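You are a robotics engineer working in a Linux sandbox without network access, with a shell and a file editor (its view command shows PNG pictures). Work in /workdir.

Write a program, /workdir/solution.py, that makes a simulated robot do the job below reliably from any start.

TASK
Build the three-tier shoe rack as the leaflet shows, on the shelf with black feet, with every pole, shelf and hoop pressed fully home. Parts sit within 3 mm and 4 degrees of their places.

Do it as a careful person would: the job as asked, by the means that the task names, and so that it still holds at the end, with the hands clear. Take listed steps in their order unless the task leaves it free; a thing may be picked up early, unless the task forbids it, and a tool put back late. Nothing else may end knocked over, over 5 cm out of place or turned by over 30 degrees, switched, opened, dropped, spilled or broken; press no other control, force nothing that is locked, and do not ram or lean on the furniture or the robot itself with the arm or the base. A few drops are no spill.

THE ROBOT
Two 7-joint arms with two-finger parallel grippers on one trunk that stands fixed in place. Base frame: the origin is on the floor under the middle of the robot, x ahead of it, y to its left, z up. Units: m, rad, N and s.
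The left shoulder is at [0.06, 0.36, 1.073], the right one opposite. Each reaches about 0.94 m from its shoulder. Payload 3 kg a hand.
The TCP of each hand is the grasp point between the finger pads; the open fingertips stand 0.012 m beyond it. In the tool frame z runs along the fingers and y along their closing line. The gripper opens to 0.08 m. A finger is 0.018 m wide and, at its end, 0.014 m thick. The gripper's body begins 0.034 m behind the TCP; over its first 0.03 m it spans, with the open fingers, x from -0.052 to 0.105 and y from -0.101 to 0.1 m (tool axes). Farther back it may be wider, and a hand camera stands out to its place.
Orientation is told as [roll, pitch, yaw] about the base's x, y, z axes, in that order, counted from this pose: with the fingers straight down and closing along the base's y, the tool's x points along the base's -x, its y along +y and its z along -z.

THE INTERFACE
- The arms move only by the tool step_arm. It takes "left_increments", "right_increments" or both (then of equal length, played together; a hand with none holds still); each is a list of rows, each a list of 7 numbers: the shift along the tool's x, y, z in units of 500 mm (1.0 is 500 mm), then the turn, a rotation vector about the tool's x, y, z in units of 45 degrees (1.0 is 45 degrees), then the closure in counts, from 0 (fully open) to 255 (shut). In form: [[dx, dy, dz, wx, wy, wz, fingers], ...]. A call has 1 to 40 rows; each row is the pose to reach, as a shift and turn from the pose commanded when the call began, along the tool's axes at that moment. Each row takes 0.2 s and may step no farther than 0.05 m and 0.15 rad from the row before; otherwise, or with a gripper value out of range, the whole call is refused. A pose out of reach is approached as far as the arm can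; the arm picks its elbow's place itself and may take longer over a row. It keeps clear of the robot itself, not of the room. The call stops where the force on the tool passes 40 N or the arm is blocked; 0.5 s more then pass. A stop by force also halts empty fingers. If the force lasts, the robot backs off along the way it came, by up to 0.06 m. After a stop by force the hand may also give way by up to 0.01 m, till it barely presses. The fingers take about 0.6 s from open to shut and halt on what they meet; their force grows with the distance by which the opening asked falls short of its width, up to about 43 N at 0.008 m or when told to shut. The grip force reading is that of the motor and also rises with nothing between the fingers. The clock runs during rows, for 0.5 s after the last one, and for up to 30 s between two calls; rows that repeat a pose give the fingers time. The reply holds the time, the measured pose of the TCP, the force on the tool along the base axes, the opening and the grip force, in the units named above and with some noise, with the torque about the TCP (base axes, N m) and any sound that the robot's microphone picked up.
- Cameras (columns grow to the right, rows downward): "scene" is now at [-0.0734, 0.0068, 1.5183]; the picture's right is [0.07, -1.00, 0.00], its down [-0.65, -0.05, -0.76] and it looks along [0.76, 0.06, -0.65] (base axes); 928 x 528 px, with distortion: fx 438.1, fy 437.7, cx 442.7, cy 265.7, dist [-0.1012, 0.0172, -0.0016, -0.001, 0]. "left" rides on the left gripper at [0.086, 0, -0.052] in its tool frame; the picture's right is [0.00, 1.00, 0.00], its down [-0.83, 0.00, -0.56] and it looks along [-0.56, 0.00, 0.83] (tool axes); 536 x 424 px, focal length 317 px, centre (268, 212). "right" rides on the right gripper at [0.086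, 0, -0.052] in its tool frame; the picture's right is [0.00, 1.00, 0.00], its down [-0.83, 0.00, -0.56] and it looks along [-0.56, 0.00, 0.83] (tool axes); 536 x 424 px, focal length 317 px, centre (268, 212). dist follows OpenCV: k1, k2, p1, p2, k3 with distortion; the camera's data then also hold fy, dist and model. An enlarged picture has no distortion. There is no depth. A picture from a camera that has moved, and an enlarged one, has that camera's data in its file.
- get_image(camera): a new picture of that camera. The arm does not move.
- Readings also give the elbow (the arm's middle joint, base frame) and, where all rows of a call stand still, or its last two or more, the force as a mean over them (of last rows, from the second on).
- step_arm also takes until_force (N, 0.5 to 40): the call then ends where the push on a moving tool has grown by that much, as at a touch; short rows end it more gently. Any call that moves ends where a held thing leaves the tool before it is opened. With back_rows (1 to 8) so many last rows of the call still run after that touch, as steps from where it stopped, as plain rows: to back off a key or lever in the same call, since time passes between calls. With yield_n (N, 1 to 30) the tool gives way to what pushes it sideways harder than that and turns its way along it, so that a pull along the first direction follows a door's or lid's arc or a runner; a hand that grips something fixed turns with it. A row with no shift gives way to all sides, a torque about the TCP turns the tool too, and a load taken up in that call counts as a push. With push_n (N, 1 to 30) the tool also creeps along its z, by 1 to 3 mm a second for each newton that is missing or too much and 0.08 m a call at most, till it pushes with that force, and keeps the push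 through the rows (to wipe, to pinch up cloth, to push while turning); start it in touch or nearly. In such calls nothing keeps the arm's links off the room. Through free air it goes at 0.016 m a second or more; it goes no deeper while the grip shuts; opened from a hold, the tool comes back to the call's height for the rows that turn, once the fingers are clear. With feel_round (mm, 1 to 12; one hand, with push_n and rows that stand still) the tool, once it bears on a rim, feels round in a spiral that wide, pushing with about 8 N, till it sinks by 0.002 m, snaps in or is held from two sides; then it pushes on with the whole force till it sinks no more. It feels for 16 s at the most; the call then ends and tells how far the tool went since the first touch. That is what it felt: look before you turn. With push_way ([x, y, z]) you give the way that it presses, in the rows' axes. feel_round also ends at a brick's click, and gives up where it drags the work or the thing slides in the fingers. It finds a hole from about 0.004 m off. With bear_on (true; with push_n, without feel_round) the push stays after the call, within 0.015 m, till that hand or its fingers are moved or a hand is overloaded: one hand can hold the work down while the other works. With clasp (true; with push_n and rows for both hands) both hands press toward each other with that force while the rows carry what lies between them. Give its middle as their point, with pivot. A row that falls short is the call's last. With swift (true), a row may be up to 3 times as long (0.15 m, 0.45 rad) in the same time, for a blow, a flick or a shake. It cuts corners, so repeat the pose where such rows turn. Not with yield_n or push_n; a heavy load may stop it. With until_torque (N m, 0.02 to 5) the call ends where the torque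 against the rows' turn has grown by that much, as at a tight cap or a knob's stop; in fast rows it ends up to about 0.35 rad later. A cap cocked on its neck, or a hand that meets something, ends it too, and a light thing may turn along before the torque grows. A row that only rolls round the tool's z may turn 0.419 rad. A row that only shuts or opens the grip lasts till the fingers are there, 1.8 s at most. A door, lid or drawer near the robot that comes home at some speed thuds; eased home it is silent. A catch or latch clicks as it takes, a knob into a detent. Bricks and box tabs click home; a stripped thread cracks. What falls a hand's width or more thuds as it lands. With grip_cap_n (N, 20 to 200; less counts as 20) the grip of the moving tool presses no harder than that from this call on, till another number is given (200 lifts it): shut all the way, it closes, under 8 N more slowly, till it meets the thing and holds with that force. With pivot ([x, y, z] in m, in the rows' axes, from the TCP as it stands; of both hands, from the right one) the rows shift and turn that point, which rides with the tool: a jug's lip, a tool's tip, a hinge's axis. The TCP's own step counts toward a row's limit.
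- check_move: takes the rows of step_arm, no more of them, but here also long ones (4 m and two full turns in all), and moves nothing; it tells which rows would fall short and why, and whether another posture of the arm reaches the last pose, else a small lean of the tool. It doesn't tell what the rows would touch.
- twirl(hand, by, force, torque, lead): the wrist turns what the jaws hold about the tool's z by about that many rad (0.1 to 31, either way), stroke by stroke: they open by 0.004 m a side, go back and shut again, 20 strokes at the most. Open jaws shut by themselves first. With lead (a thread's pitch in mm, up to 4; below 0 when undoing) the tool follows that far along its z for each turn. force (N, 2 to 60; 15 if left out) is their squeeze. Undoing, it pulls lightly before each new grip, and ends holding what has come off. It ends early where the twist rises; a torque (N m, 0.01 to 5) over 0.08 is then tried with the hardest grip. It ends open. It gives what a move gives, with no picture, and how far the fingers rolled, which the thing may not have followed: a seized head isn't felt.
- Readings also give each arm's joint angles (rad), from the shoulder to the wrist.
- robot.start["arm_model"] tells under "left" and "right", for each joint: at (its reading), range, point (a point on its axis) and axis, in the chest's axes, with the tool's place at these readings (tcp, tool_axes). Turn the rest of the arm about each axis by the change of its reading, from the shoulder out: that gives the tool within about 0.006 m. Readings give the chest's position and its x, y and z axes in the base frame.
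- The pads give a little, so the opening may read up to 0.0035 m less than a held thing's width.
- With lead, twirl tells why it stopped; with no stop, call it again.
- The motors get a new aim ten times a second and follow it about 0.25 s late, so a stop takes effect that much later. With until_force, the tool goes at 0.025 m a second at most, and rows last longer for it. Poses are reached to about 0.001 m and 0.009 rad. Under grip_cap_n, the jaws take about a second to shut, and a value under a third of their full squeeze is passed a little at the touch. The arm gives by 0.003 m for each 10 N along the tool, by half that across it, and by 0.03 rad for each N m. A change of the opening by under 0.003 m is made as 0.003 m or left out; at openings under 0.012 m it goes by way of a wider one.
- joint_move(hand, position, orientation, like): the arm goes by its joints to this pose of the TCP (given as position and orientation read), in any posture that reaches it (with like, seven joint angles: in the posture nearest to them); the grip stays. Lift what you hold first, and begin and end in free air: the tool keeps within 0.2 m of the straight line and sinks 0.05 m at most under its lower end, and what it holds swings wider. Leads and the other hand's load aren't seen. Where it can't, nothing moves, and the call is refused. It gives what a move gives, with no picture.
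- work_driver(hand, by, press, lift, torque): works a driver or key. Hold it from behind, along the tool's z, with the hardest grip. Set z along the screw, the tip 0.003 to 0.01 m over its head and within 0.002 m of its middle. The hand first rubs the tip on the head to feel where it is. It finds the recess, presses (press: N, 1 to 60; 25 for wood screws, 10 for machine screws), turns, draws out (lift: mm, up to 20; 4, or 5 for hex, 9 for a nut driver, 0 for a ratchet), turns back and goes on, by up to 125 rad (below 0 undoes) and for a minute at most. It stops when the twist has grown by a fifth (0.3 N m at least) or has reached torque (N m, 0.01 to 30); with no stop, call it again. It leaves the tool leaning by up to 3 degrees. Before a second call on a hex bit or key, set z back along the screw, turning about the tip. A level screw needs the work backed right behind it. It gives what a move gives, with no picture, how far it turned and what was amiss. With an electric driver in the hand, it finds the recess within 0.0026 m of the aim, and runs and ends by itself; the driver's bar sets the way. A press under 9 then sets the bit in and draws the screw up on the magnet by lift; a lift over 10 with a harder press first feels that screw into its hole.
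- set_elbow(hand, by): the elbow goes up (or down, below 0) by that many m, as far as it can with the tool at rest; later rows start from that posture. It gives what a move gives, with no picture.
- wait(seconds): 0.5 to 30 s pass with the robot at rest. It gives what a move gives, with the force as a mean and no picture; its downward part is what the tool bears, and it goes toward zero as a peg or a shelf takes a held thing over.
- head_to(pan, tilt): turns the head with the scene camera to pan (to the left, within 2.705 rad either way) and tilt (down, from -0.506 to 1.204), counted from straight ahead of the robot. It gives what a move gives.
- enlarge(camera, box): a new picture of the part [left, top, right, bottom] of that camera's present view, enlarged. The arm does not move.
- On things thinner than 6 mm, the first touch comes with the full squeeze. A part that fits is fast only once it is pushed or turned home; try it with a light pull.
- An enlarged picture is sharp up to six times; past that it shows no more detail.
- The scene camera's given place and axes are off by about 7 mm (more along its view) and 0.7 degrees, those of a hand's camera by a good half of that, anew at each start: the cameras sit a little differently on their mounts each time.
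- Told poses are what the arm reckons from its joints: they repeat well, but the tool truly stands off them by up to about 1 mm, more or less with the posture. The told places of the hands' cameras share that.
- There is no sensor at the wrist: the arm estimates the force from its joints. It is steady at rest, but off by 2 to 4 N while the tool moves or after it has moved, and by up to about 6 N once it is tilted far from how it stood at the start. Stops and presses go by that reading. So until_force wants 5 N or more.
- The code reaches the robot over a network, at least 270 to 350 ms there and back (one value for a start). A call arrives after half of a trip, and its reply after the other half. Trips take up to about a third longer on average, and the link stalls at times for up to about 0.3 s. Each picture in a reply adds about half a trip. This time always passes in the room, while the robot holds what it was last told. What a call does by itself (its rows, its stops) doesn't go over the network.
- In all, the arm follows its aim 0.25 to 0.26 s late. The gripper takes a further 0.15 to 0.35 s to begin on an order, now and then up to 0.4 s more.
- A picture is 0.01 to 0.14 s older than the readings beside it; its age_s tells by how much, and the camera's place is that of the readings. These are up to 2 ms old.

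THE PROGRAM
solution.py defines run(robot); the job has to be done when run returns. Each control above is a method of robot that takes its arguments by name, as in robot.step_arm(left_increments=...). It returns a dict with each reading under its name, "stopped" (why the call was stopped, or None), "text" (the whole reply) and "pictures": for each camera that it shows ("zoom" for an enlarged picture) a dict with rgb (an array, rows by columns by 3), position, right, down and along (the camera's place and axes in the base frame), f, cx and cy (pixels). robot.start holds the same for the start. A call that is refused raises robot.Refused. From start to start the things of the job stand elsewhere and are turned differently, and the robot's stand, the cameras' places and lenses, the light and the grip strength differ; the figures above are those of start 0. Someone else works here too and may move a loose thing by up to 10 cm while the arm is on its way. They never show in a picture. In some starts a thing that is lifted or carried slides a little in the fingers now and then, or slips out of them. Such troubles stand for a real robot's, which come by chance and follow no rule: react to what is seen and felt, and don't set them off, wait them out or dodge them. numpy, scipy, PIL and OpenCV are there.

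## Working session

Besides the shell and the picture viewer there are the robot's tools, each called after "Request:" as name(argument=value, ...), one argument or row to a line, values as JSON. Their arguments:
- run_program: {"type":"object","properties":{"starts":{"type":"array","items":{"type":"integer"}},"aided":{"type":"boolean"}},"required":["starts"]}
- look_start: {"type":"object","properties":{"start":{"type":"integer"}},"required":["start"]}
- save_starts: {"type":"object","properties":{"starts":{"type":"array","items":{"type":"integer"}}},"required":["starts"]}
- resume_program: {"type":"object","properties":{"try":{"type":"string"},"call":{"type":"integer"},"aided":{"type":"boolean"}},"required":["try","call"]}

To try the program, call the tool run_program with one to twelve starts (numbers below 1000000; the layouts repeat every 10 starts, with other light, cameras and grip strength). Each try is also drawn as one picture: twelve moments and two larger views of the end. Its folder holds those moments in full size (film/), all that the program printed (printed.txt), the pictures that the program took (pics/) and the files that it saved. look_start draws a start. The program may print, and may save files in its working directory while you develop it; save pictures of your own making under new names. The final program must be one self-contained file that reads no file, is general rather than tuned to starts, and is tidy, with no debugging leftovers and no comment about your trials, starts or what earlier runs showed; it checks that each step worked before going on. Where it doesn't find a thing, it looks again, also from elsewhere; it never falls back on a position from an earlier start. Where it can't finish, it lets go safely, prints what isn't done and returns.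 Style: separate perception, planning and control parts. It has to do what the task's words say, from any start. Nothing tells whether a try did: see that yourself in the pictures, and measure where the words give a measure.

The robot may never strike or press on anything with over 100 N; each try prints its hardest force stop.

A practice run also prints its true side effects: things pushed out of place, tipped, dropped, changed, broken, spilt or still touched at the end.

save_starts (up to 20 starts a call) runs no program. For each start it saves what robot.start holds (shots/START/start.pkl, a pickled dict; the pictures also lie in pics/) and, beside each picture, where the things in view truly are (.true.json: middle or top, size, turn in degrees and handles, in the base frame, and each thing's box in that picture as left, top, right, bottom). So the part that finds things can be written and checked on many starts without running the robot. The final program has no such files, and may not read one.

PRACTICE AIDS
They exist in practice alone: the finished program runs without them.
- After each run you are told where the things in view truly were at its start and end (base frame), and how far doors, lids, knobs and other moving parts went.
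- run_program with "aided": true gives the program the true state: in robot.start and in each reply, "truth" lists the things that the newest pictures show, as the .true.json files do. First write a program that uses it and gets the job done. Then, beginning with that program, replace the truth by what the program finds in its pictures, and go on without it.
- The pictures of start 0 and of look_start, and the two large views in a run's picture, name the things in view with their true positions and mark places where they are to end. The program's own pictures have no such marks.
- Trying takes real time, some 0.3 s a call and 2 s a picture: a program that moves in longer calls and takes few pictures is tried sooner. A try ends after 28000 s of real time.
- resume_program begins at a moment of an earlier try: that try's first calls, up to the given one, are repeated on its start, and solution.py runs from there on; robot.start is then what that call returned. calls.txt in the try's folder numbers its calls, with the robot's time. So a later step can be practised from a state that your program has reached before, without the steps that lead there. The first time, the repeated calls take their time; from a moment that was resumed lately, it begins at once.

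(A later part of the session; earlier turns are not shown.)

```bash
cd /workdir; cat dev/src/40_job.py dev/src/50_poles.py
```

```text
# ---------------------------------------------------------------------------------------------
# The job
# ---------------------------------------------------------------------------------------------

class Workshop:
    """The robot and what it knows of the bench and the parts."""

    def __init__(self, robot):
        self.link = Link(robot)
        self.arms = {side: Arm(self.link, side) for side in SIDES}
        self.cameras = Cameras(self.link, self.arms)
        self.bench = self.bench_edge = None   # its height, and the x of its front edge
        self.base = None                      # the footed shelf, its length toward the left
        self.spare = {}                       # the shelves that wait, by name
        self.loose_poles = []                 # the tops of the poles that wait
        self.tiers = 1                        # shelves in the rack
        self.poles = {}                       # corner: top, of the poles on the highest shelf
        self.loose_hoops = {}                 # side: where a hoop should wait
        self.hoops = {}                       # side: the hoop on that end of the rack

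    def deck(self):
        """The rack's highest shelf."""
        return Shelf(self.base.point(up=(self.tiers - 1) * (POLE_RISE + SKIRT)), self.base.axes)

    def corner(self, side, far):
        return next(k for k, (along, across) in enumerate(CORNERS)
                    if along == SIDES[side] and (across < 0) == far)

    def end(self, side):
        """The near and the far corner of one end of the rack."""
        return [self.corner(side, far) for far in (False, True)]

    def columns(self, but=None):
        tops = [*self.loose_poles, *self.poles.values(),
                *(tip + (HOOP_HEIGHT + HOOP_TUBE) * UP for hoop in self.hoops.values() for tip in hoop.tips())]
        return [Column.of_shelf(self.deck()), *(Column.of_pole(top) for top in tops if top is not but)]

    def headroom(self):
        """A height at which the empty hand passes over everything."""
        return max(column.top[2] for column in self.columns()) + 0.06

    def park(self, *sides):
        for side in sides or SIDES:
            arm = self.arms[side]
            if not arm.parked:
                if self.base is not None:
                    self.clear_away(arm)
                arm.park()

    def clear_away(self, arm):
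        """Brings the hand up over the parts, drawing it in where the arm would overstretch."""
        height = self.headroom() + HAND_HALF_WIDTH * abs(arm.axes[2, 1])
        goal = flat(arm.position) + max(arm.position[2], height) * UP
        while arm.reach.span(goal, arm.axes) > EASY_SPAN + 0.008 and goal[0] > BENCH_X[0]:
            goal[0] -= 0.005
        if length(goal - arm.position) > 0.005:
            arm.glide(goal)

    def come_over(self, arm, position, axes):
        """Brings the empty hand to a pose from above."""
        self.clear_away(arm)
        above = flat(position) + max(position[2], self.headroom()) * UP
        while arm.reach.span(above, axes) > EASY_SPAN + 0.008 and above[0] > BENCH_X[0]:
            above[0] -= 0.005
        arm.swing(above, axes)
        if length(position - above) > 0.002:
            arm.go(position, axes)

    def watch(self, side, middle):
        arm = self.arms[side]
        position, axes = watching_pose(side, middle)
        if length(position - arm.position) > 0.01:
            self.park(side)
            arm.swing(position, axes, WATCHING)

    def hands_clear(self):
        """Lets go, and takes both hands away as far as they can go."""
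        for side, arm in self.arms.items():
            with suppress(Trouble):
                if not arm.parked:
                    arm.back_off(0.046)
                self.park(side)

    def press_on(self, side, spot, force, drift=ZERO):
        """Presses down with the shut fingers where `spot` is to end up. Tells whether a joint
        snapped, and how far above the spot the fingers stopped."""
        arm = self.arms[side]
        position, axes = plan_press(arm.reach, spot)
        arm.jaws(0)
        self.come_over(arm, position + 0.03 * UP, axes)
        arm.go(position + 0.022 * UP, axes, within=0.001)
        if arm.glide(position - 0.016 * UP, pace=0.002, touch=7):
            raise Trouble('nothing was felt where a part was to be pressed')
        snapped, lowest = arm.press(force, drift)
        note('press_on', snapped, lowest - position[2])
        arm.shift(0.02 * UP)
        return snapped, lowest - position[2]

    def look_round(self, side):
        """Views of one end of the footed shelf and of the poles beside it, from a hand."""
        middle, views = self.base.sockets()[self.end(side)].mean(0), []
        for position, axes in calibration_poses(side, middle, self.headroom() + 0.02):
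            self.come_over(self.arms[side], position, axes)
            views.append(self.cameras.whole(side))
        self.park(side)
        return views

    def take_stock(self, pan, tilt):
        """Finds the parts and calibrates all three cameras on them."""
        self.park()
        self.cameras.turn_head(pan, tilt)
        views = {'scene': self.cameras.survey('scene', BENCH_GUESS + 0.03, BENCH_GUESS + 0.1)}
        self.base, spare, poles = sort_parts(views['scene'])
        self.loose_poles = [pole.point for pole in poles]
        views.update({side: self.look_round(side) for side in SIDES})
        self.base, self.loose_poles = calibrate(views, self.base, poles)
        self.cameras.mounts = {camera: views[camera][0].mount for camera in views}
        self.bench = self.base.middle[2] - FOOTED_HEIGHT
        note('bench', self.bench, self.base.middle)
        self.bench_edge = find_bench_edge(views['scene'], self.base, self.bench)
        self.spare = {name: fit_shelf(shelf, shelf.sightings, LYING_LEVEL) for name, shelf in spare.items()}
        self.loose_hoops = {side: hoop_behind([top for top in self.loose_poles if top[1] * sign > 0])
                            for side, sign in SIDES.items()}

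    def get_ready(self):
        """Takes stock, from another pose of the head each time that fails."""
        *first, last = (0.0, 0.62), (0.12, 0.72), (-0.12, 0.52), (-0.08, 0.7), (0.06, 0.56)
        for pose in first:
            with suppress(Trouble):
                return self.take_stock(*pose)
        return self.take_stock(*last)

    def surveys(self, low, high):
        """Views of the bench between two heights: from the head, then from each raised hand."""
        for camera in ('scene', *SIDES):
            self.park()
            if camera in SIDES:
                self.watch(camera, self.deck().point(up=POLE_RISE if self.tiers < 3 else 0.0))
            views = self.cameras.survey(camera, low, high)
            self.park()
            yield views

    def look_again(self):
        """Finds the rack and the loose poles anew."""
        deck = self.deck()
        kinds = {k: 'pole' if k in self.poles else 'socket'
                 for side in SIDES if side not in self.hoops for k in self.end(side)}
        for views in self.surveys(self.bench + 0.03, deck.middle[2] + POLE_RISE):
            found = find_deck(views, deck, kinds)
            if found is None:
                continue
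            self.base = Shelf(flat(found.middle) + self.base.middle[2] * UP, found.axes)
            self.poles = {k: found.sockets(POLE_RISE)[k] for k in self.poles}
            loose = [pole.point for pole in find_poles(views, self.bench + POLE_LENGTH)
                     if all(length(pole.miss(top)) > 0.01 for top in self.poles.values())]
            note('look_again', self.base.middle, self.base.yaw, np.round(loose, 4).tolist())
            if len(loose) >= len(self.loose_poles):
                self.loose_poles = loose[:len(self.loose_poles)]
                return
        raise Trouble('a loose pole is missing' if found else 'the rack was not found again')


class Fitter:
    """Fits one part with one hand. A subclass has the stages: take, carry, engage, press_home."""

    OPEN = 0.036                              # the fingers' opening round the part
    GAPS = (0.0, 0.08)                        # and its bounds while they hold it

    def __init__(self, shop, side, name):
        self.shop, self.side, self.name = shop, side, name
        self.other = next(other for other in SIDES if other != side)
        self.arm = shop.arms[side]
        self.held = None                      # the part in the hand, in the tool's axes
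        self.taken = None                     # its pose when it was gripped
        self.trail = []                       # and on its way since

    def fit(self):
        """Begins anew after a trouble, with the part put back and a new look at the bench."""
        for attempt in range(3):
            if attempt:
                self.shop.look_again()
            try:
                self.take()
                self.carry()
                self.engage()
            except Trouble as trouble:
                print(f'Trouble with the {self.name}: {trouble}.')
                note('RETRY', self.name, trouble)
                self.put_back()
            else:
                self.press_home()
                return
        raise Trouble(f'the {self.name} could not be set in its place')

    def holds(self):
        return self.arm.closure == 255 and self.GAPS[0] < self.arm.gap < self.GAPS[1]

    def grip(self, part):
        self.arm.jaws(0)
        if not self.holds():
            raise Trouble('the fingers did not close on it')
        self.remember(part)
        self.taken, self.trail = part, []

    def check_grip(self):
        if not self.holds():
            raise Slipped('it slipped out of the fingers')

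    def in_hand(self):
        return type(self.held)(self.arm.world(self.held.middle), self.arm.axes @ self.held.axes)

    def remember(self, part):
        self.held = type(part)(self.arm.local(part.middle), self.arm.axes.T @ part.axes)

    def tool_pose(self, part):
        """The tool's pose that brings the held part to that pose."""
        axes = part.axes @ self.held.axes.T
        return part.middle - axes @ self.held.middle, axes

    def bring(self, part, **how):
        """Carries the part to that pose, and notes it for the way back."""
        self.trail.append(part)
        self.arm.go(*self.tool_pose(part), **how)
        self.check_grip()

    def resting_pose(self):
        """The tool's pose that sets the part down where it was taken."""
        return self.tool_pose(self.taken)

    def put_back(self):
        """Takes a held part back the way it came, feeling its way, and lets go."""
        with suppress(Slipped):
            if self.holds():
                for part in reversed(self.trail):
                    self.arm.glide(*self.tool_pose(part), pace=0.005, spin=0.02, touch=10)
                    self.check_grip()
                position, axes = self.resting_pose()
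                for height in (0.035, 0.03, 0.012, 0.0):
                    self.arm.glide(position + height * UP, axes, pace=0.003, spin=0.02, touch=10)
        if not self.arm.parked:
            self.arm.back_off(self.OPEN)
        self.shop.park()




class PoleFitter(Fitter):
    """Takes a pole from its block and presses it into a socket of the highest shelf."""

    GAPS = (0.019, 0.027)

    def __init__(self, shop, side, far):
        super().__init__(shop, side, f'{"far" if far else "near"} {side} pole')
        self.corner = shop.corner(side, far)
        self.chosen = self.socket = None      # the pole's top in its block, and where it is to go
        self.upright = None                   # its axes there

    def choose(self):
        """The lower tier uses up the far poles, which the rack would later hem in."""
        poles = sorted((top for top in self.shop.loose_poles if top[1] * SIDES[self.side] > 0),
                       key=lambda top: top[0])
        if not poles:
            raise Trouble(f'no pole is left on the {self.side}')
        return poles[-1 if self.shop.tiers == 1 else 0]

    def see_top(self, top, search):
        """A pole's top, seen by the hand camera from just above."""
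        for rise in (0.0, 0.02):
            if rise:
                self.arm.shift(rise * UP)
            seen = fit_ring(self.shop.cameras.whole(self.side), top, 'pole', search)
            if seen:
                return seen.at_height(top[2])
        raise Trouble(f'the top of the {self.name} was not seen')

    def grip_under(self, top, axes):
        arm = self.arm
        arm.go(top + 0.018 * UP, axes, within=0.0006)
        if not arm.glide(top - POLE_GRIP * UP, pace=0.005, touch=8):
            raise Blocked('the hand touched something on its way down')
        # The closing fingers draw the pole to their middle.
        top, tip = (arm.world(arm.local(end) * [1, 0, 1]) for end in (top, top - POLE_LENGTH * UP))
        self.grip(Pole(tip, turn(np.cross(UP, unit(top - tip)))))

    def take(self):
        shop, arm = self.shop, self.arm
        self.chosen, self.socket = self.choose(), shop.deck().sockets()[self.corner]
        taking, setting = plan_pole(self.side, arm.reach, self.chosen, self.socket,
                                    shop.columns(but=self.chosen))
        self.upright = setting @ taking.T
        arm.jaws(self.OPEN)
        shop.come_over(arm, self.chosen + 0.04 * UP, taking)
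        self.grip_under(self.see_top(self.chosen, 0.012), taking)
        self.bring(self.in_hand().moved(0.035 * UP), pace=0.012, within=0.004)

    def hovering(self):
        """The pole over its socket, set off so that the camera sees both."""
        lens = flat(self.upright @ self.held.axes.T @ (CAMERA - self.held.middle))
        aside = -0.5 * max(0.09 - length(lens), 0) * unit(lens)
        return Pole(self.socket + 0.035 * UP + aside, self.upright)

    def carry(self):
        pole, goal = self.in_hand(), self.hovering()
        self.bring(pole.moved(max(goal.middle[2] - pole.middle[2], 0) * UP), within=0.004)
        self.bring(goal)

    def look(self):
        """Measures the pole's tip and the socket in one picture; the head camera checks the tip's
        height. A pole that has slid in the fingers is first brought back over the socket."""
        arm, cameras = self.arm, self.shop.cameras
        for _ in range(4):
            self.check_grip()
            guess = self.in_hand()
            view = cameras.close_up(self.side, [self.socket, guess.middle], 0.02)
            pole, score = fit_pole(view, guess, arm.position)
            if score < 0.65:
                view = cameras.close_up(self.side, [self.socket, guess.middle], 0.07)
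                guesses = [guess.moved(ZERO, angle * arm.axes[:, 1], arm.position)
                           for angle in np.arange(-0.4, 0.41, 0.05)]
                pole, score = max((fit_pole(view, turned, arm.position) for turned in guesses),
                                  key=lambda fit: fit[1])
            note('tip score', score, pole.middle - guess.middle)
            if score < 0.5:
                raise Trouble('its lower end was not seen')
            drop = pole_drop(cameras.close_up('scene', pole.middle, 0.04), pole, view.position)
            slid = abs(drop) > 0.004
            self.remember(pole.moved(-drop * slid * pole.axes[:, 2]))
            if not slid and length(flat(pole.axes[:, 2])) < 0.03:
                break
            note('SLID pole', drop, pole.axes[:, 2])
            arm.go(*self.tool_pose(self.hovering()), pace=0.01, spin=0.04)
        seen = fit_ring(view, self.socket, 'socket', 0.008)
        note('look', seen and (seen.quality, seen.radius, seen.at_height(self.socket[2]) - self.socket))
        if not seen:
            raise Trouble('its socket was not seen')
        self.socket = seen.at_height(self.socket[2])

    def move_tip(self, place, **how):
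        return self.arm.shift(place - self.in_hand().middle, **how)

    def engage(self):
        for offset in search_offsets():
            self.look()
            for height, pace in ((0.014, 0.005), (0.005, 0.002), (-0.012, 0.0012)):
                if not self.move_tip(self.socket + offset + height * UP, pace=pace, touch=9):
                    break
            pole = self.in_hand()
            depth = self.socket[2] - pole.middle[2]
            note('enter', depth, pole.middle - self.socket, pole.top - self.socket)
            if depth > 0.0025:
                return
            if depth < -0.001:                # an early touch: it has slid down in the fingers
                note('SLID down', depth)
                self.remember(pole.moved(depth * pole.axes[:, 2]))
            self.arm.shift(0.015 * UP)
            self.move_tip(self.hovering().middle)
        raise Trouble('it did not find its socket')

    def press_home(self):
        """A pole is home when it has snapped in and its top shows plumb over the socket."""
        shop, arm = self.shop, self.arm
        shop.loose_poles = [top for top in shop.loose_poles if top is not self.chosen]
        shop.poles[self.corner] = plumb = self.socket + POLE_RISE * UP
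        snapped = False
        for tolerance in (0.0018, 0.002, 0.003):
            arm.shift(flat(self.socket - self.in_hand().top))
            snapped = snapped or any(arm.press(force)[0] for force in PRESSES)
            note('press', snapped, self.in_hand().top - self.socket)
            arm.jaws(self.OPEN)
            arm.glide(plumb + 0.04 * UP)
            shop.poles[self.corner] = top = self.see_top(plumb, 0.01)
            note('top', top - plumb)
            if length(top - plumb) < tolerance:
                return
            note('RETRY straighten')
            self.grip_under(top, arm.axes)
            arm.shift(-0.004 * UP)            # holds the rack down
        raise Trouble(f'the {self.name} does not stand home and upright')
```

```bash
cd /workdir; cat dev/src/60_shelves.py dev/src/70_hoops.py dev/src/90_run.py
```

```text
class ShelfFitter(Fitter):
    """Takes a spare shelf by its end and presses it onto the four poles. The free hand's camera
    watches from above; it sees poles and shelf alike, so its own errors cancel."""

    OPEN = 0.046
    GAPS = (0.003, 0.02)

    def __init__(self, shop, kind):
        self.kind, self.shelf = kind, shop.spare[kind].facing([1, 0, 0])
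        super().__init__(shop, 'left' if self.shelf.middle[1] > 0 else 'right', f'{kind} shelf')
        self.tops = None                      # a shelf whose sockets lie at the poles' tops
        self.gap = None                       # the fingers' opening that goes with `held`
        self.level_pose = None                # the tool's, as it came to grip the shelf

    def find_tops(self):
        shop = self.shop
        guess = shop.deck().facing([0, -SIDES[self.side], 0]).moved(POLE_RISE * UP)
        shop.watch(self.other, guess.middle)
        sightings = shop.cameras.sight(self.other, guess, 'pole')
        self.tops = fit_shelf(guess, sightings, LYING_LEVEL)
        note('tops', self.tops.middle - guess.middle, [(1e3 * (s.at_height(self.tops.middle[2]) - self.tops.sockets()[k])).round(1)[:2] for k, s in sightings.items()], [s.quality for s in sightings.values()])
        if len(sightings) < 3 or self.tops.misfit() > 0.003:
            raise Trouble('the tops of the poles were not seen in their places')

    def locate(self):
        """Finds the spare shelf where it was last seen, or else anywhere on its side."""
        shop, z = self.shop, self.shelf.middle[2]
        sightings = shop.cameras.sight('scene', self.shelf, search=0.011)
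        shelf = fit_shelf(self.shelf, sightings, ON_THE_BENCH)
        note('locate', shelf.middle, shelf.axes[:, 0], len(sightings), sightings and shelf.misfit())
        if len(sightings) >= 3 and shelf.misfit() < 0.002:
            return shelf
        for views in shop.surveys(z - 0.03, z):
            for shelf in find_shelves(views, z):
                if shelf.middle[1] * SIDES[self.side] > 0.2:
                    note('RETRY located', shelf.middle, shelf.axes[:, 0])
                    return shelf.facing([1, 0, 0])
        raise Trouble('it was not found')

    def check_unmoved(self):
        sockets = self.shelf.sockets()
        sightings = self.shop.cameras.sight('scene', self.shelf, search=0.004)
        note('unmoved', [length(seen.miss(sockets[k])) for k, seen in sightings.items()])
        if not sightings:
            raise Trouble('it no longer lies where it was seen')

    def draw_out(self):
        """Slides the shelf along its length till its end stands out over the bench's edge."""
        shop, arm = self.shop, self.arm
        for _ in range(4):
            shop.park(self.side)
            self.shelf = self.locate()
            short = plan_shelf_grip(self.side, self.shelf)[0][0] - PALM - shop.bench_edge
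            if short < -0.006:
                return
            arm.jaws(0.048)
            spot = self.shelf.point(-0.06, up=FINGERTIP)
            shop.come_over(arm, spot + 0.015 * UP, tool_axes(20))
            self.check_unmoved()
            if arm.glide(spot - 0.015 * UP, pace=0.002, touch=6):
                raise Trouble('it was not felt under the fingers')
            arm.shift(-0.0035 * UP)
            arm.shift(-1.08 * (short + 0.012) * self.shelf.axes[:, 0], pace=0.005, touch=15)
            self.shelf = self.shelf.moved(flat(arm.position - spot))
            arm.shift(0.01 * UP)
        raise Trouble('it would not slide')

    def take(self):
        arm = self.arm
        self.draw_out()
        self.find_tops()
        grip, axes = plan_shelf_grip(self.side, self.shelf)
        before = grip - 0.06 * axes[:, 2]
        arm.jaws(self.OPEN)
        arm.swing(before + 0.08 * UP, axes, LEVEL_HAND)
        arm.go(before, axes, within=0.001)
        self.check_unmoved()
        beyond = min(0.006, self.shop.bench_edge + PALM - 0.003 - grip[0])
        arm.glide(grip + beyond * axes[:, 2], pace=0.006, touch=10)
        self.level_pose = flat(arm.position) + grip[2] * UP, axes
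        pushed = SHELF_HALF[0] - PALM - arm.local(self.shelf.middle)[2]
        self.grip(self.shelf.moved(pushed * axes[:, 2]))
        note('shelf gap', arm.gap, self.held.middle)
        arm.shift(0.012 * UP, pace=0.004)
        arm.shift(0.05 * UP, -DROOP * self.shelf.axes[:, 1], pace=0.006)
        self.remember(self.drooped(DROOP))
        self.trail.append(self.in_hand())

    def resting_pose(self):
        """The hand has to be level there, as it reaches down past the bench's edge."""
        return self.level_pose

    def remember(self, part):
        super().remember(part)
        self.gap = self.arm.gap

    def drooped(self, angle):
        shelf = self.in_hand()
        return shelf.moved(ZERO, angle * shelf.axes[:, 1], self.arm.position)

    def check_grip(self):
        """A shelf that sags in the fingers pries them open, which tells by about how much."""
        super().check_grip()
        pried = self.arm.gap - self.gap
        if abs(pried) > 0.001:
            note('PRIED', pried)
            self.remember(self.drooped(np.clip(SAG * pried, -0.35, 0.35)))

    def tool_pose(self, part):
        """A shelf that has sagged is raised less, as the wrist can't bend up any farther."""
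        position, axes = super().tool_pose(part)
        excess = min(np.arcsin(axes[2, 2]) - RAISED - DROOP, np.arcsin(part.axes[2, 0]) - 0.03)
        return position, turn(max(excess, 0) * part.axes[:, 1]) @ axes

    def hovering(self, gap, lean=0.0):
        """The shelf with the spigots of its free end `gap` over their poles, the others higher."""
        axes = turn(lean * self.tops.axes[:, 1]) @ self.tops.axes
        free_end = self.tops.point(SOCKET_HALF[0], up=gap)
        return Shelf(free_end - axes @ [SOCKET_HALF[0], 0, -SKIRT - SPIGOT], axes)

    def follow(self, path):
        for position, axes in path:
            grip = -self.held.middle @ self.held.axes
            self.bring(Shelf(position - axes @ grip, axes), within=0.015, pace=0.02, spin=0.04)

    def carry(self):
        height = self.tool_pose(self.hovering(0.11))[0][2]
        self.follow(rising_path(self.side, self.arm.position, height))
        self.find_tops()
        self.follow(swinging_path(self.side, self.tool_pose(self.hovering(0.11))[0], self.tops.yaw))
        self.bring(self.hovering(0.085, -0.06), within=0.015, pace=0.01, spin=0.04)

    def look(self, search=0.008):
        """Measures the held shelf; gives each spigot's tip relative to its pole's top."""
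        self.check_grip()
        for droop, search in ((0, search), (0, 0.04), (0.12, 0.04), (-0.12, 0.04), (0.24, 0.04)):
            guess = self.drooped(droop)
            sightings = self.shop.cameras.sight(self.other, guess, search=search)
            shelf = fit_shelf(guess, sightings, IN_THE_HAND, self.arm.position)
            if len(sightings) >= 3 and shelf.misfit() < 0.001:
                break
        else:
            raise Trouble('it was not seen in the hand')
        self.remember(shelf)
        offsets = shelf.sockets(-SKIRT - SPIGOT) - self.tops.sockets()
        note('look', len(sightings), shelf.misfit(), 'off', (offsets * 1e3).round(1).tolist(), 'vs guess', ((shelf.sockets() - guess.sockets()) * 1e3).round(1)[[0, 2]].tolist(), 'droop', self.held.axes[1, 0])
        return offsets

    def lower(self, end, offsets, aim, depth):
        """Lines up the spigots of one end with their poles and lets them down by `depth`."""
        for _ in range(4):
            miss = flat(offsets[end].mean(0)) - aim
            if length(miss) < 0.0006:
                break
            self.arm.shift(-miss)
            offsets = self.look()
        self.arm.shift(-(offsets[end, 2].mean() + depth) * UP, pace=0.002, touch=9)
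        return self.look()

    def engage(self):
        """The free end goes in first, then the held end."""
        held_end, free_end = map(list, ENDS)
        self.look(0.04)
        for aim in search_offsets():
            for gap in (0.025, 0.008):
                self.arm.glide(*self.tool_pose(self.hovering(gap, 0.025)), pace=0.006, spin=0.015)
                offsets = self.look()
            offsets = self.lower(free_end, offsets, aim, 0.006)
            if offsets[free_end, 2].max() < -0.0025:
                offsets = self.lower(held_end, offsets, aim, 0.012)
                if offsets[:, 2].max() < -0.005:
                    return
            note('RETRY engage')
        raise Trouble('its spigots did not find the poles')

    def press_home(self):
        """The spigots go home silently, so each corner is judged by its height under the fingers."""
        shop = self.shop
        self.arm.back_off(self.OPEN)
        shop.tiers, shop.poles = shop.tiers + 1, {}
        deck = shop.deck()
        level = deck.middle[2] + BOARD * (self.kind == 'wood-topped')
        for side in (self.side, self.other):
            shop.park()
            spots = [flat(top) + 0.022 * unit(flat(self.tops.middle - top)) + level * UP
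                     for top in self.tops.sockets() if (top - deck.middle)[1] * SIDES[side] > 0]
            for force in PRESSES:
                spots = [spot for spot in spots if shop.press_on(side, spot, force)[1] > 0.0015]
            if spots:
                raise Trouble(f'the {self.name} did not go fully home')
        shop.park()


class HoopFitter(Fitter):
    """Takes a hoop by its near leg and presses it into one end of the top shelf. Both hands'
    cameras measure it against the sockets, from opposite sides."""

    GAPS = (0.012, 0.022)

    def __init__(self, shop, side):
        super().__init__(shop, side, f'{side} hoop')
        self.sockets = None                   # the near one and the far one
        self.mounts = {}                      # of the cameras, as anchored on these sockets

    def find_sockets(self):
        shop, end = self.shop, self.shop.end(self.side)
        deck = shop.deck()
        shop.park(self.side)
        shop.watch(self.other, deck.point(0.05 * SIDES[self.side], up=-0.03))
        sightings = shop.cameras.sight(self.other, deck, ends=[end])
        if len(sightings) < 2:
            raise Trouble('its sockets were not seen')
        near, far = (sightings[k].at_height(deck.middle[2]) for k in end)
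        self.sockets = (near + far) / 2 + np.outer([-1, 1], unit(far - near)) * SOCKET_HALF[1]
        note('sockets', self.sockets - deck.sockets()[end])
        self.mounts = {}

    def locate(self):
        """Looks for the hoop from close by, then from farther up."""
        arm, guess, outward = self.arm, self.shop.loose_hoops[self.side], SIDES[self.side]
        axes = tool_axes(35, -52 * outward)
        arm.swing(guess.point(-0.235, 0.11 * outward, 0.3), axes)
        for ahead, aside, up in ((-0.14, 0.085, 0.17), (-0.2, 0.1, 0.22), (-0.12, 0.11, 0.24)):
            arm.go(guess.point(ahead, aside * outward, up), axes)
            hoop = find_hoop(self.shop.cameras.whole(self.side), guess, 0.12)
            if hoop:
                return hoop
        raise Trouble('it was not found')

    def take(self):
        arm = self.arm
        self.find_sockets()
        columns = [Column.of_pole(top) for top in self.sockets]
        arm.jaws(self.OPEN)
        hoop = self.locate()
        grip, axes = plan_hoop_grip(self.side, arm.reach, hoop, columns)
        note('hoop grip', grip, axes[:, 2], clearance(grip, axes, columns))
        arm.go(grip - 0.07 * axes[:, 2], axes, within=0.001)
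        hoop = find_hoop(self.shop.cameras.whole(self.side), hoop, 0.012)
        if not hoop:
            raise Trouble('it no longer stands where it was seen')
        grip, axes = plan_hoop_grip(self.side, arm.reach, hoop, columns)
        arm.go(grip - 0.04 * axes[:, 2], axes, within=0.001)
        if not arm.glide(grip, pace=0.005, touch=8):
            raise Blocked('the hand touched something on its way to it')
        self.grip(hoop)
        self.bring(hoop.moved(0.028 * UP), within=0.004, pace=0.004, touch=12)

    def hovering(self, gap):
        along = unit(self.sockets[1] - self.sockets[0])
        return Hoop(self.sockets.mean(0) + gap * UP, np.column_stack([along, np.cross(UP, along), UP]))

    def carry(self):
        """Out from the rack, up beside it and in over the sockets."""
        hoop, goal = self.in_hand(), self.hovering(0.07)
        outward = SIDES[self.side] * goal.axes[:, 1]
        lane = goal.moved(0.087 * outward)
        out = max((self.tool_pose(lane)[0] - self.arm.position) @ outward, 0)
        self.bring(hoop.moved(out * outward - 0.02 * goal.axes[:, 0]), within=0.004, pace=0.01)
        self.bring(lane, within=0.004, pace=0.02)
        self.bring(goal, within=0.004, pace=0.015)

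    def views(self, guess, margin):
        """From both hands; while the sockets show freely, the views are anchored on them."""
        cameras = self.shop.cameras
        views = {self.side: cameras.whole(self.side), self.other: cameras.close_up(
            self.other, [*self.sockets, *(guess.tips() + HOOP_HEIGHT * UP)], margin)}
        for camera, view in views.items():
            view.remount(self.mounts.get(camera, view.mount))
            if guess.middle[2] > self.sockets[0, 2] + 0.025:
                sighted = [(fit_ring(view, socket, 'socket', 0.016), socket) for socket in self.sockets]
                note('   anchor', [seen and seen.quality for seen, _ in sighted])
                sighted = [pair for pair in sighted if pair[0]]
                if sighted:
                    anchor(view, *zip(*sighted))
                    self.mounts[camera] = view.mount
        if self.other not in self.mounts:
            raise Trouble('its sockets are no longer where they were seen')
        return list(views.values())

    def look(self):
        """Measures the held hoop; gives each tip relative to its socket."""
        self.check_grip()
        arm, guess, floor = self.arm, self.in_hand(), self.sockets[0, 2]
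        hoop, share = fit_hoop(guess, self.views(guess, 0.02), floor)
        if share < 0.65:
            slid = find_slid_hoop(self.views(guess, 0.06), guess, arm.position, arm.axes, floor)
            note('SLID hoop', share, slid[1])
            hoop, share = max((hoop, share), slid, key=lambda fit: fit[1])
        offsets = hoop.tips() - self.sockets
        note('look', share, (offsets * 1e3).round(1).tolist(), (turn_vector(hoop.axes) * 1e3).round(1))
        if share < 0.45:
            raise Trouble('it was not seen in the hand')
        self.remember(hoop)
        return offsets

    def line_up(self, gap):
        """Brings both tips `gap` over their sockets, level and alike."""
        for _ in range(4):
            self.arm.glide(*self.tool_pose(self.hovering(gap)), pace=0.005, spin=0.03)
            askew = np.subtract(*self.look())
            if length(flat(askew)) < 0.001 and abs(askew[2]) < 0.002:
                return

    def engage(self):
        arm = self.arm
        self.look()
        arm.glide(*self.tool_pose(self.hovering(0.04)), pace=0.008, spin=0.03)
        self.look()
        for aim in search_offsets():
            self.line_up(0.014)
            for gap, pace in ((0.004, 0.002), (-0.008, 0.0012)):
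                arm.shift(self.hovering(gap).middle + aim - self.in_hand().middle, pace=pace, touch=9)
            if self.look()[:, 2].max() < -0.003:
                return
            note('RETRY engage')
        raise Trouble('its legs did not find their sockets')

    def press_bend(self, way, force, rocking=False):
        """Presses on the far (1) or the near (-1) bend."""
        home, top = self.hovering(-SPIGOT), HOOP_HEIGHT + HOOP_TUBE
        spot = home.point(way * (SOCKET_HALF[1] - HOOP_BEND - 0.004), up=top)
        drift = rocking * way * top / (2 * SOCKET_HALF[1] - HOOP_BEND) * home.axes[:, 0]
        return self.shop.press_on(self.side, spot, force, drift)

    def press_home(self):
        """The near leg goes in by the grip, the far one under the fingertips. The hoop rocks as
        they do, and the hand goes along so as not to drag the rack. It snaps with both legs in;
        a last press on each bend seats it and measures its height."""
        shop, arm = self.shop, self.arm
        shop.hoops[self.side] = home = self.hovering(-SPIGOT)
        snapped, _ = arm.press(25, -HOOP_GRIP / (2 * SOCKET_HALF[1]) * home.axes[:, 0])
        note('press', snapped, self.in_hand().tips() - self.sockets)
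        arm.back_off(self.OPEN)
        shop.park(self.other)
        snapped = snapped or any(self.press_bend(way, force, rocking=True)[0]
                                 for force, way in itertools.product(PRESSES, (1, -1)))
        proud = max(self.press_bend(way, PRESSES[0])[1] for way in (-1, 1))
        if proud > (0.002 if snapped else 0.0):
            raise Trouble(f'the {self.name} did not go fully home')
        shop.park()


def fit_poles(shop):
    for side in SIDES:
        for far in (True, False):
            PoleFitter(shop, side, far).fit()
        shop.park(side)


def fit_hoops(shop):
    for side in SIDES:
        HoopFitter(shop, side).fit()


def run(robot):
    shop = Workshop(robot)
    steps = [('finding the parts', shop.get_ready),
             ('the lower poles', lambda: fit_poles(shop)),
             ('the grid shelf', lambda: ShelfFitter(shop, 'grid').fit()),
             ('the upper poles', lambda: fit_poles(shop)),
             ('the wood-topped shelf', lambda: ShelfFitter(shop, 'wood-topped').fit()),
             ('the hoops', lambda: fit_hoops(shop))]
    for done, (_, step) in enumerate(steps):
        try:
            step()
        except Trouble as trouble:
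            shop.hands_clear()
            print(f'Stopped, as {trouble}. Not done: {", ".join(name for name, _ in steps[done:])}.')
            return
    print('The rack is built.')
```

```bash
cd /workdir; cat dev/debug.py dev/m1.py dev/sum.sh dev/l.sh; ls runs/046_start32; grep -n -E "press|TRUE" runs/046_start32/log.txt | cut -c1-420 | head -70
```

```text
# ======== development only ========
import pickle, base64, zlib, time as _time, traceback
np.set_printoptions(precision=4, suppress=True, linewidth=250)
_LOG = open('log.txt', 'w'); _N = [0]
def _f(x):
    if isinstance(x, (float, np.floating)): return f'{x:.4f}'
    if isinstance(x, (tuple, list)): return '(' + ' '.join(_f(y) for y in x) + ')'
    return str(x)
def note(*a): print('#', _N[0], *map(_f, a), file=_LOG, flush=True)
_call = Link.call
def _logged(self, name, **k):
    _N[0] += 1
    try: s = _call(self, name, **k)
    except Exception as e:
        print(_N[0], name, 'EXC', e, {a: b for a, b in k.items() if 'incr' not in a}, file=_LOG, flush=True); raise
    r = self.readings; h = k.get('hand') or ('left' if 'left_increments' in k else 'right')
    extra = {a: b for a, b in r.items() if not a.startswith(('left_', 'right_', 'chest', 'head', 'left joints', 'right joints', 'stopped', 'hardest', 'stops so')) and a not in ('text', 'pictures', 'time_s', 'truth')}
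    print(_N[0], name[:5], h[0], r['time_s'], r[h + '_position'], r[h + '_orientation'], 'F', r[h + '_force'], 'M', r[h + '_moment'], 'g', r[h + '_finger_gap'], r[h + '_grasp_force'], 'q', np.round(r[h + '_joint angles'], 2).tolist(), ('STOP ' + s[:110]) if s else '', str(extra)[:200] if extra else '', file=_LOG, flush=True)
    return s
Link.call = _logged
def _counted(fn):
    def g(self, *a, **k):
        _N[0] += 1
        return fn(self, *a, **k)
    return g
Link.picture = _counted(Link.picture); Link.enlarged = _counted(Link.enlarged)
_plan_pole = plan_pole
def plan_pole(side, reach, top, socket, columns):
    a, b = _plan_pole(side, reach, top, socket, columns); note('plan', side, top, socket, 'tilt', np.degrees(np.arccos(-a[2, 2])), 'cam', a[:, 0], 'room', clearance(top - POLE_GRIP * UP, a, columns)); return a, b
def _plain(x):
    if isinstance(x, Part): return (type(x).__name__, x.middle, x.axes)
    if isinstance(x, list): return [_plain(v) for v in x]
    if isinstance(x, dict): return {k: _plain(v) for k, v in x.items()}
    return x
def _unplain(x):
    if isinstance(x, tuple) and len(x) == 3 and isinstance(x[0], str) and x[0] in ("Shelf", "Hoop", "Pole"): return globals()[x[0]](x[1], x[2])
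    if isinstance(x, list): return [_unplain(v) for v in x]
    if isinstance(x, dict): return {k: _unplain(v) for k, v in x.items()}
    return x
def truths(shop, name):
    _N[0] += 1
    things = shop.link.robot.get_image(camera='scene').get('truth') or []
    if isinstance(things, dict): things = things.get('things', [])
    base = [t for t in things if t['name'] == 'footed shelf']
    if not base: return
    b = np.array(base[0]['centre']); out = [f"base {b} {base[0]['yaw']}"]
    mm = lambda c: np.round((np.array(c) - [b[0], b[1], 0]) * 1e3, 1).tolist()
    near = [t for t in things if 'centre' in t and abs(t['centre'][1] - b[1]) < 0.27 and t['centre'][2] > 0.845]
    for lo, hi in ((0.845, 0.9), (1.0, 1.1)):
        ps = [t['centre'] for t in near if 'pole' in t['name'] and lo < t['centre'][2] < hi]
        if ps: out.append(f"poles{len(ps)} {mm(np.mean(ps, 0))} zmax {max(p[2] for p in ps)}")
    out += [f"{t['name'][:4]} {mm(t['centre'])}" for t in near if 'pole' not in t['name']]
    note('TRUE', name, *out)
def save(shop, name):
    truths(shop, name)
    st = _START[0] or shop.link.robot.start
    start = {k: v for k, v in st.items() if k not in ('truth', 'text')}
    strip = lambda p: {k: (np.zeros(v.shape, np.uint8) if k == 'rgb' else v) for k, v in p.items()}
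    start['pictures'] = {c: strip(p) for c, p in st['pictures'].items()}
    d = dict(start=start, n=_N[0], shop={k: _plain(v) for k, v in vars(shop).items() if k not in ('link', 'arms', 'cameras')}, mounts=shop.cameras.mounts, lens=strip(shop.cameras.lenses['scene']), arms={s: (a.closure, a.parked) for s, a in shop.arms.items()})
    open(f'state_{name}.txt', 'w').write(base64.b64encode(zlib.compress(pickle.dumps(d))).decode()); note('SAVED', name, 'real', round(_time.time() - _T0))
_START = [None]; _T0 = _time.time()
def restore(robot, text):
    d = pickle.loads(zlib.decompress(base64.b64decode(text))); _START[0] = d['start']; _N[0] = d['n']
    class Fake: start = d['start']
    shop = Workshop(Fake); shop.link.robot = robot; shop.link.readings = robot.start
    vars(shop).update({k: _unplain(v) for k, v in d['shop'].items()}); shop.cameras.mounts = d['mounts']; shop.cameras.lenses['scene'] = d['lens']
    for s, a in shop.arms.items(): a.closure, a.parked = d['arms'][s]
    if 'left_position' not in robot.start or 'arm_model' not in robot.start: shop.link.call('wait', seconds=0.5)
    return shop

_TRUE = {}
def _truth(reply):
    things = reply.get('truth') or []
    if isinstance(things, dict): things = things.get('things', [])
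    for t in things:
        if 'centre' not in t: continue
        c = np.array(t['centre']); known = _TRUE.setdefault(t['name'], [])
        state = np.r_[c, t.get('yaw', 0) * 0.0005 * ('pole' not in t['name']), t.get('tilt', 0) * 0.0005]
        if not known or min(np.abs(state - k).max() for k in known) > 0.0015:
            if _N[0] > 0: print('T', _N[0], t['name'], t['centre'], t.get('yaw'), t.get('tilt'), file=_LOG, flush=True)
            known.append(state)
class Spy:
    def __init__(self, robot): self._r = robot; self.start = robot.start; self.Refused = robot.Refused; _truth(robot.start)
    def __getattr__(self, name):
        def f(**k):
            r = getattr(self._r, name)(**k); _truth(r); return r
        return f

def run(robot):
    shop = Workshop(Spy(robot))
    try:
        shop.get_ready(); save(shop, 'ready')
        fit_poles(shop); save(shop, 'poles1')
        ShelfFitter(shop, 'grid').fit(); save(shop, 'shelf1')
        fit_poles(shop); save(shop, 'poles2')
        ShelfFitter(shop, 'wood-topped').fit(); save(shop, 'shelf2')
        for side in SIDES: HoopFitter(shop, side).fit(); save(shop, 'hoop' + side)
    except Exception as e:
        note('FAILED', traceback.format_exc()[-600:]); print('FAILED', _N[0], repr(e))
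        for c in ('scene', 'left', 'right'): shop.link.picture(c)
#!/bin/bash
# sum.sh RUN : one-screen summary of a batch
for R in /workdir/runs/$1_start*; do echo "== ${R##*_} $(grep -E '^# [0-9]+ TRUE' $R/log.txt | tail -1 | sed -e 's/^# [0-9]* TRUE//' -e 's/, /,/g' -e 's/  */ /g'| cut -c1-230)"
grep -E "PRIED|FAILED|RETRY|EXC" $R/log.txt | cut -c1-160
grep -E "leant|left the tool|thud|touch[a-z]* " $R/log.txt | grep -v '^#' | sed -e 's/ \[.*\] / /' | cut -c1-200
done
#!/bin/bash
# l.sh [from-pattern] : notes and events of the last run;  l.sh -a from to : all lines
R=${R:-$(ls -d /workdir/runs/*|tail -1)}; echo $R
if [ "$1" = -a ]; then awk -v a=$2 -v b=$3 '{n=($1=="#")?$2:$1} n>=a&&n<=b' $R/log.txt | grep -v "tip score" | sed -e 's/step_ //' -e 's/STOP stopped in/STOP/' -e 's/, /,/g' | cut -c1-${W:-200}
else grep -E "^#|STOP|EXC|\{" $R/log.txt | grep -v -E "tip score| mount |changed by as much[^{]*$" | awk -v a=${1:-0} '{n=($1=="#")?$2:$1} n>=a' | sed -e 's/ \[.*\] g \([0-9. ]*\) q \[.*\] / g \1 /' -e "s/STOP stopped in row [0-9]* .*changed by as much[^{]*/touch /" -e "s/, /,/g" | cut -c1-${W:-260}; fi
calls.txt
film
film.png
log.txt
pics
printed.txt
solution.py
state_hoopleft.txt
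state_hoopright.txt
state_poles1.txt
state_poles2.txt
state_ready.txt
state_shelf1.txt
state_shelf2.txt
21:# 31 TRUE ready base [ 0.75  -0.043  0.76 ] -90.0
62:# 58 press True [-0.0003 -0.0002  0.1724]
101:# 85 press True [-0.0005  0.0001  0.1719]
150:# 117 press True [0.     0.0012 0.1728]
189:# 144 press True [-0.      0.0003  0.1718]
195:# 150 TRUE poles1 base [ 0.749 -0.043  0.76 ] -90.0 poles4 [-0.2, 0.5, 857.0] zmax 0.857
288:# 231 press_on False -0.0003
306:# 247 press_on False -0.0007
324:# 264 press_on False -0.0001
339:# 277 press_on False -0.0004
343:# 281 TRUE shelf1 base [ 0.749 -0.043  0.76 ] -90.0 poles4 [-0.5, 0.0, 857.0] zmax 0.857 grid [0.0, 0.0, 952.0]
389:# 310 press True [0.0007 0.0003 0.1709]
400:# 319 press True [-0.0011 -0.0001  0.172 ]
438:# 345 press True [ 0.0004 -0.0005  0.1707]
450:# 355 press True [-0.0007  0.0001  0.1718]
502:# 394 press True [0.0015 0.0002 0.1723]
542:# 421 press True [ 0.0008 -0.0003  0.1712]
552:# 429 press True [-0.0007  0.0002  0.1716]
558:# 435 TRUE poles2 base [ 0.749 -0.043  0.76 ] -90.0 poles4 [0.0, 0.0, 857.0] zmax 0.857 poles4 [0.0, 0.0, 1048.2] zmax 1.049 grid [0.0, 0.0, 952.0]
656:# 518 press_on False 0.0006
673:# 532 press_on False -0.0012
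690:# 547 press_on False -0.0013
706:# 561 press_on False -0.0017
710:# 565 TRUE shelf2 base [ 0.749 -0.043  0.759] -90.0 poles4 [-0.5, 0.0, 857.0] zmax 0.857 poles4 [-0.5, 0.3, 1048.2] zmax 1.049 grid [0.0, 0.0, 952.0] wood [0.0, 0.0, 1146.0]
762:# 599 press False [[-0.0026  0.0005 -0.0165]
782:# 614 press_on True -0.0021
796:# 627 press_on False -0.0029
813:# 642 press_on False -0.0029
817:# 646 TRUE hoopleft base [ 0.749 -0.043  0.759] -90.0 poles4 [-1.0, 0.5, 857.0] zmax 0.857 poles4 [-1.5, 0.5, 1048.2] zmax 1.049 grid [-1.0, 1.0, 952.0] wood [-2.0, 1.0, 1146.0] copp [-5.0, 242.0, 1196.0]
869:# 683 press False [[-0.0033 -0.     -0.0177]
888:# 697 press_on True -0.0008
903:# 710 press_on False -0.0023
918:# 724 press_on False -0.0019
922:# 728 TRUE hoopright base [ 0.749 -0.043  0.759] -90.0 poles4 [-0.5, 1.0, 857.0] zmax 0.857 poles4 [-1.0, 1.0, 1048.2] zmax 1.049 grid [-1.0, 1.0, 952.0] wood [-1.0, 1.0, 1146.0] copp [-3.0, 241.0, 1197.0] copp [0.0, -240.0, 1197.0]
```

```bash
cd /workdir; R=runs/046_start32 W=150 dev/l.sh -a 380 396;  R=runs/046_start32 W=150 dev/l.sh -a 411 422; grep -E "^T " runs/046_start32/log.txt | tail -22; tail -5 runs/046_start32/calls.txt
```

```text
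runs/046_start32
380 r 607.8 [0.8381,-0.2827,1.1329] [0.0,-0.358,0.054] F [0.7,0.3,7.7] M [0.01,0.39,0.14] g 0.0216 42.3 q [0.05,0.55,0.07,1.25,-0.06,0.99,0.08]  
381 r 609.3 [0.8378,-0.2828,1.1303] [0.0,-0.359,0.054] F [-0.4,1.4,12.6] M [-0.11,0.35,0.11] g 0.0216 41.5 q [0.05,0.55,0.07,1.26,-0.06,0.98,0.08]  
382 r 610.8 [0.8383,-0.2826,1.1293] [-0.003,-0.36,0.049] F [0.4,0.3,18.0] M [0.03,0.44,0.22] g 0.0216 41.9 q [0.06,0.55,0.07,1.26,-0.07,0.98,0.09]  
383 r 612.4 [0.8377,-0.2831,1.1279] [0.002,-0.365,0.055] F [0.9,-0.7,21.4] M [0.13,0.28,0.23] g 0.0216 42.4 q [0.05,0.54,0.07,1.27,-0.06,0.97,0.08]  
384 r 613.6 [0.8385,-0.2827,1.126] [-0.002,-0.356,0.056] F [1.0,0.0,23.7] M [0.09,0.29,0.19] g 0.0216 42.0 q [0.05,0.55,0.07,1.25,-0.07,0.98,0.08]  
385 r 614.9 [0.838,-0.2829,1.1259] [-0.002,-0.36,0.056] F [0.6,0.2,27.6] M [0.12,0.34,0.2] g 0.0216 41.6 q [0.05,0.55,0.07,1.26,-0.07,0.97,0.08]  
386 r 616.0 [0.838,-0.283,1.1258] [0.0,-0.358,0.056] F [1.2,-0.9,28.5] M [-0.05,0.26,0.25] g 0.0216 42.0 q [0.05,0.55,0.07,1.26,-0.06,0.97,0.08]  
387 r 617.0 [0.838,-0.283,1.1257] [0.0,-0.36,0.051] F [1.0,-0.6,30.4] M [-0.11,0.33,0.34] g 0.0216 42.3 q [0.05,0.55,0.07,1.26,-0.07,0.97,0.08]  
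388 r 618.9 [0.8381,-0.283,1.1257] [0.0,-0.357,0.049] F [0.4,0.2,-0.2] M [0.19,0.3,0.19] g 0.0216 42.1 q [0.05,0.55,0.07,1.26,-0.07,0.98,0.08]  
389 r 620.4 [0.8378,-0.2829,1.1256] [0.0,-0.36,0.049] F [0.6,-1.2,7.2] M [0.14,0.39,0.18] g 0.0216 41.7 q [0.05,0.55,0.07,1.27,-0.07,0.97,0.08]  
390 r 621.8 [0.8382,-0.2827,1.1255] [-0.002,-0.359,0.05] F [-0.9,-1.3,13.5] M [0.15,0.54,0.19] g 0.0216 42.3 q [0.05,0.55,0.07,1.26,-0.07,0.97,0.08]  
391 r 623.3 [0.8375,-0.2829,1.1254] [0.0,-0.366,0.049] F [-0.5,-1.5,20.0] M [0.19,0.51,0.22] g 0.0216 41.8 q [0.05,0.54,0.07,1.28,-0.07,0.96,0.08]  
392 r 624.8 [0.8383,-0.2826,1.1253] [-0.002,-0.363,0.051] F [-0.5,-1.1,24.9] M [0.24,0.41,0.09] g 0.0216 41.7 q [0.05,0.55,0.07,1.27,-0.07,0.97,0.08] 
393 r 626.2 [0.8383,-0.2837,1.1249] [0.004,-0.363,0.049] F [-1.3,-1.0,29.9] M [0.27,0.05,0.04] g 0.0216 42.4 q [0.05,0.55,0.07,1.27,-0.06,0.96,0.08]  
394 r 628.1 [0.8389,-0.2828,1.1251] [-0.002,-0.358,0.051] F [0.5,0.9,0.0] M [0.03,0.2,0.04] g 0.0216 42.2 q [0.05,0.55,0.07,1.26,-0.07,0.98,0.08]  
# 394 press True [0.0015 0.0002 0.1723]
395 r 629.5 [0.8389,-0.2828,1.1251] [-0.002,-0.358,0.051] F [0.3,0.5,-0.4] M [0.03,0.19,0.04] g 0.0364 0.0 q [0.05,0.55,0.07,1.26,-0.07,0.98,0.08]  
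396 r 630.8 [0.838,-0.2829,1.1826] [-0.002,-0.358,0.051] F [1.0,1.3,0.6] M [-0.14,0.28,-0.06] g 0.0364 0.2 q [0.06,0.56,0.07,1.1,-0.06,1.13,0.08]  
runs/046_start32
# 411 drop 0.0005 0.8821 0.2693
# 411 look (0.7750 0.0106 [ 0.0011 -0.0007  0.    ])
412 r 657.4 [0.6621,-0.2841,1.1553] [0.002,-0.351,0.072] F [1.3,-0.8,-1.1] M [0.03,0.24,0.03] g 0.0216 42.7 q [-0.5,-0.06,0.62,2.02,0.02,0.82,0.04]  
413 r 659.3 [0.6619,-0.2836,1.1469] [0.0,-0.351,0.072] F [1.0,-1.0,-0.9] M [-0.01,0.24,0.14] g 0.0216 41.8 q [-0.5,-0.05,0.62,2.03,0.02,0.8,0.04]  
414 r 663.0 [0.6623,-0.2835,1.1352] [0.0,-0.353,0.072] F [1.9,-2.5,1.4] M [0.08,0.26,0.16] g 0.0216 42.0 q [-0.49,-0.04,0.61,2.05,0.01,0.77,0.05] STOP
# 414 enter 0.0062 [ 0.0002  0.0001 -0.0062] [0.0001 0.0006 0.1818]
415 r 664.0 [0.6626,-0.2843,1.1353] [0.003,-0.353,0.07] F [0.3,-1.9,0.6] M [0.2,0.13,0.14] g 0.0216 42.4 q [-0.49,-0.04,0.61,2.05,0.01,0.77,0.05]  
416 r 665.5 [0.6625,-0.2838,1.134] [0.002,-0.353,0.072] F [0.5,-1.7,6.1] M [0.13,0.26,0.12] g 0.0216 42.1 q [-0.49,-0.04,0.61,2.06,0.01,0.77,0.05]  
417 r 667.0 [0.6623,-0.2847,1.1304] [0.003,-0.355,0.07] F [0.4,0.4,8.9] M [0.05,0.4,0.15] g 0.0216 41.7 q [-0.49,-0.04,0.61,2.06,0.01,0.76,0.05]  
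418 r 668.5 [0.663,-0.2833,1.129] [-0.005,-0.351,0.064] F [-0.8,-1.2,16.6] M [0.05,0.32,0.17] g 0.0216 41.5 q [-0.49,-0.03,0.61,2.06,-0.01,0.76,0.07] 
419 r 669.9 [0.6628,-0.2852,1.127] [0.005,-0.354,0.07] F [-1.1,-1.3,20.0] M [-0.04,0.4,0.14] g 0.0216 42.2 q [-0.49,-0.03,0.61,2.07,0.01,0.75,0.05]  
420 r 671.4 [0.6625,-0.2842,1.1245] [0.002,-0.356,0.07] F [0.5,-1.3,24.9] M [-0.12,0.69,0.12] g 0.0216 42.1 q [-0.49,-0.03,0.61,2.07,0.0,0.74,0.06]  {
421 r 672.9 [0.663,-0.2843,1.1246] [0.003,-0.353,0.07] F [1.4,-0.4,-0.7] M [-0.06,0.1,0.11] g 0.0216 42.3 q [-0.48,-0.03,0.61,2.07,0.0,0.74,0.06]  
# 421 press True [ 0.0008 -0.0003  0.1712]
422 r 674.1 [0.662,-0.2843,1.1246] [0.003,-0.353,0.07] F [-0.2,-0.7,-0.1] M [-0.04,0.17,0.09] g 0.0364 0.1 q [-0.48,-0.03,0.61,2.07,0.0,0.74,0.05]  
T 596 copper hoop [0.743, 0.199, 1.199] -89.0 2
T 597 copper pole [0.833, 0.2, 1.048] -6.0 1
T 598 copper pole [0.658, 0.197, 0.857] -97.0 0
T 613 wood-topped shelf [0.746, -0.042, 1.146] 91.0 0
T 613 copper pole [0.656, 0.197, 1.048] -7.0 1
T 613 copper hoop [0.743, 0.199, 1.196] -89.0 0
T 640 copper hoop [0.745, 0.198, 1.196] -89.0 0
T 661 copper hoop [0.954, -0.339, 0.83] -90.0 1
T 662 copper hoop [0.935, -0.372, 0.83] -90.0 1
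T 663 copper hoop [0.743, -0.372, 1.282] -88.0 1
T 664 copper hoop [0.74, -0.286, 1.283] -88.0 1
T 667 copper hoop [0.749, -0.282, 1.253] -89.0 0
T 670 copper hoop [0.751, -0.283, 1.227] -89.0 0
T 673 copper hoop [0.75, -0.283, 1.218] -89.0 0
T 674 copper hoop [0.75, -0.282, 1.208] -89.0 0
T 677 copper hoop [0.75, -0.282, 1.206] -89.0 1
T 679 copper hoop [0.748, -0.283, 1.203] -89.0 3
T 680 copper hoop [0.746, -0.283, 1.202] -90.0 3
T 694 copper pole [0.66, -0.283, 1.048] -176.0 1
T 694 copper hoop [0.745, -0.283, 1.2] -90.0 2
T 696 copper hoop [0.747, -0.283, 1.197] -90.0 0
T 703 copper hoop [0.749, -0.283, 1.197] -90.0 0
724 1172.0 s step_arm
725 1173.2 s step_arm
726 1174.3 s step_arm
727 1179.1 s joint_move
728 1179.5 s get_image
```

```bash
cd /workdir; R=runs/046_start32 W=110 dev/l.sh -a 218 278 | grep -v joint | awk '{print $1,$2,$4,$7}' | paste - - - | column -t | cut -c1-200; grep -c snap runs/04[56]_start*/log.txt | tr '\n' ' '; grep -h -o "heard.*" runs/04[56]_start*/log.txt | sort | uniq -c
```

```text
runs/045_start13/log.txt:0 runs/045_start14/log.txt:10 runs/045_start15/log.txt:10 runs/045_start16/log.txt:10 runs/045_start17/log.txt:10 runs/045_start18/log.txt:10 runs/045_start19/log.txt:10 runs/045_start20/log.txt:10 runs/045_start21/log.txt:10 runs/045_start22/log.txt:0 runs/046_start13/log.txt:10 runs/046_start22/log.txt:10 runs/046_start23/log.txt:8 runs/046_start24/log.txt:10 runs/046_start25/log.txt:10 runs/046_start26/log.txt:10 runs/046_start27/log.txt:10 runs/046_start28/log.txt:10 runs/046_start29/log.txt:10 runs/046_start30/log.txt:10 runs/046_start31/log.txt:10 runs/046_start32/log.txt:10     198 heard': 'snap'}bash: column: command not found
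```

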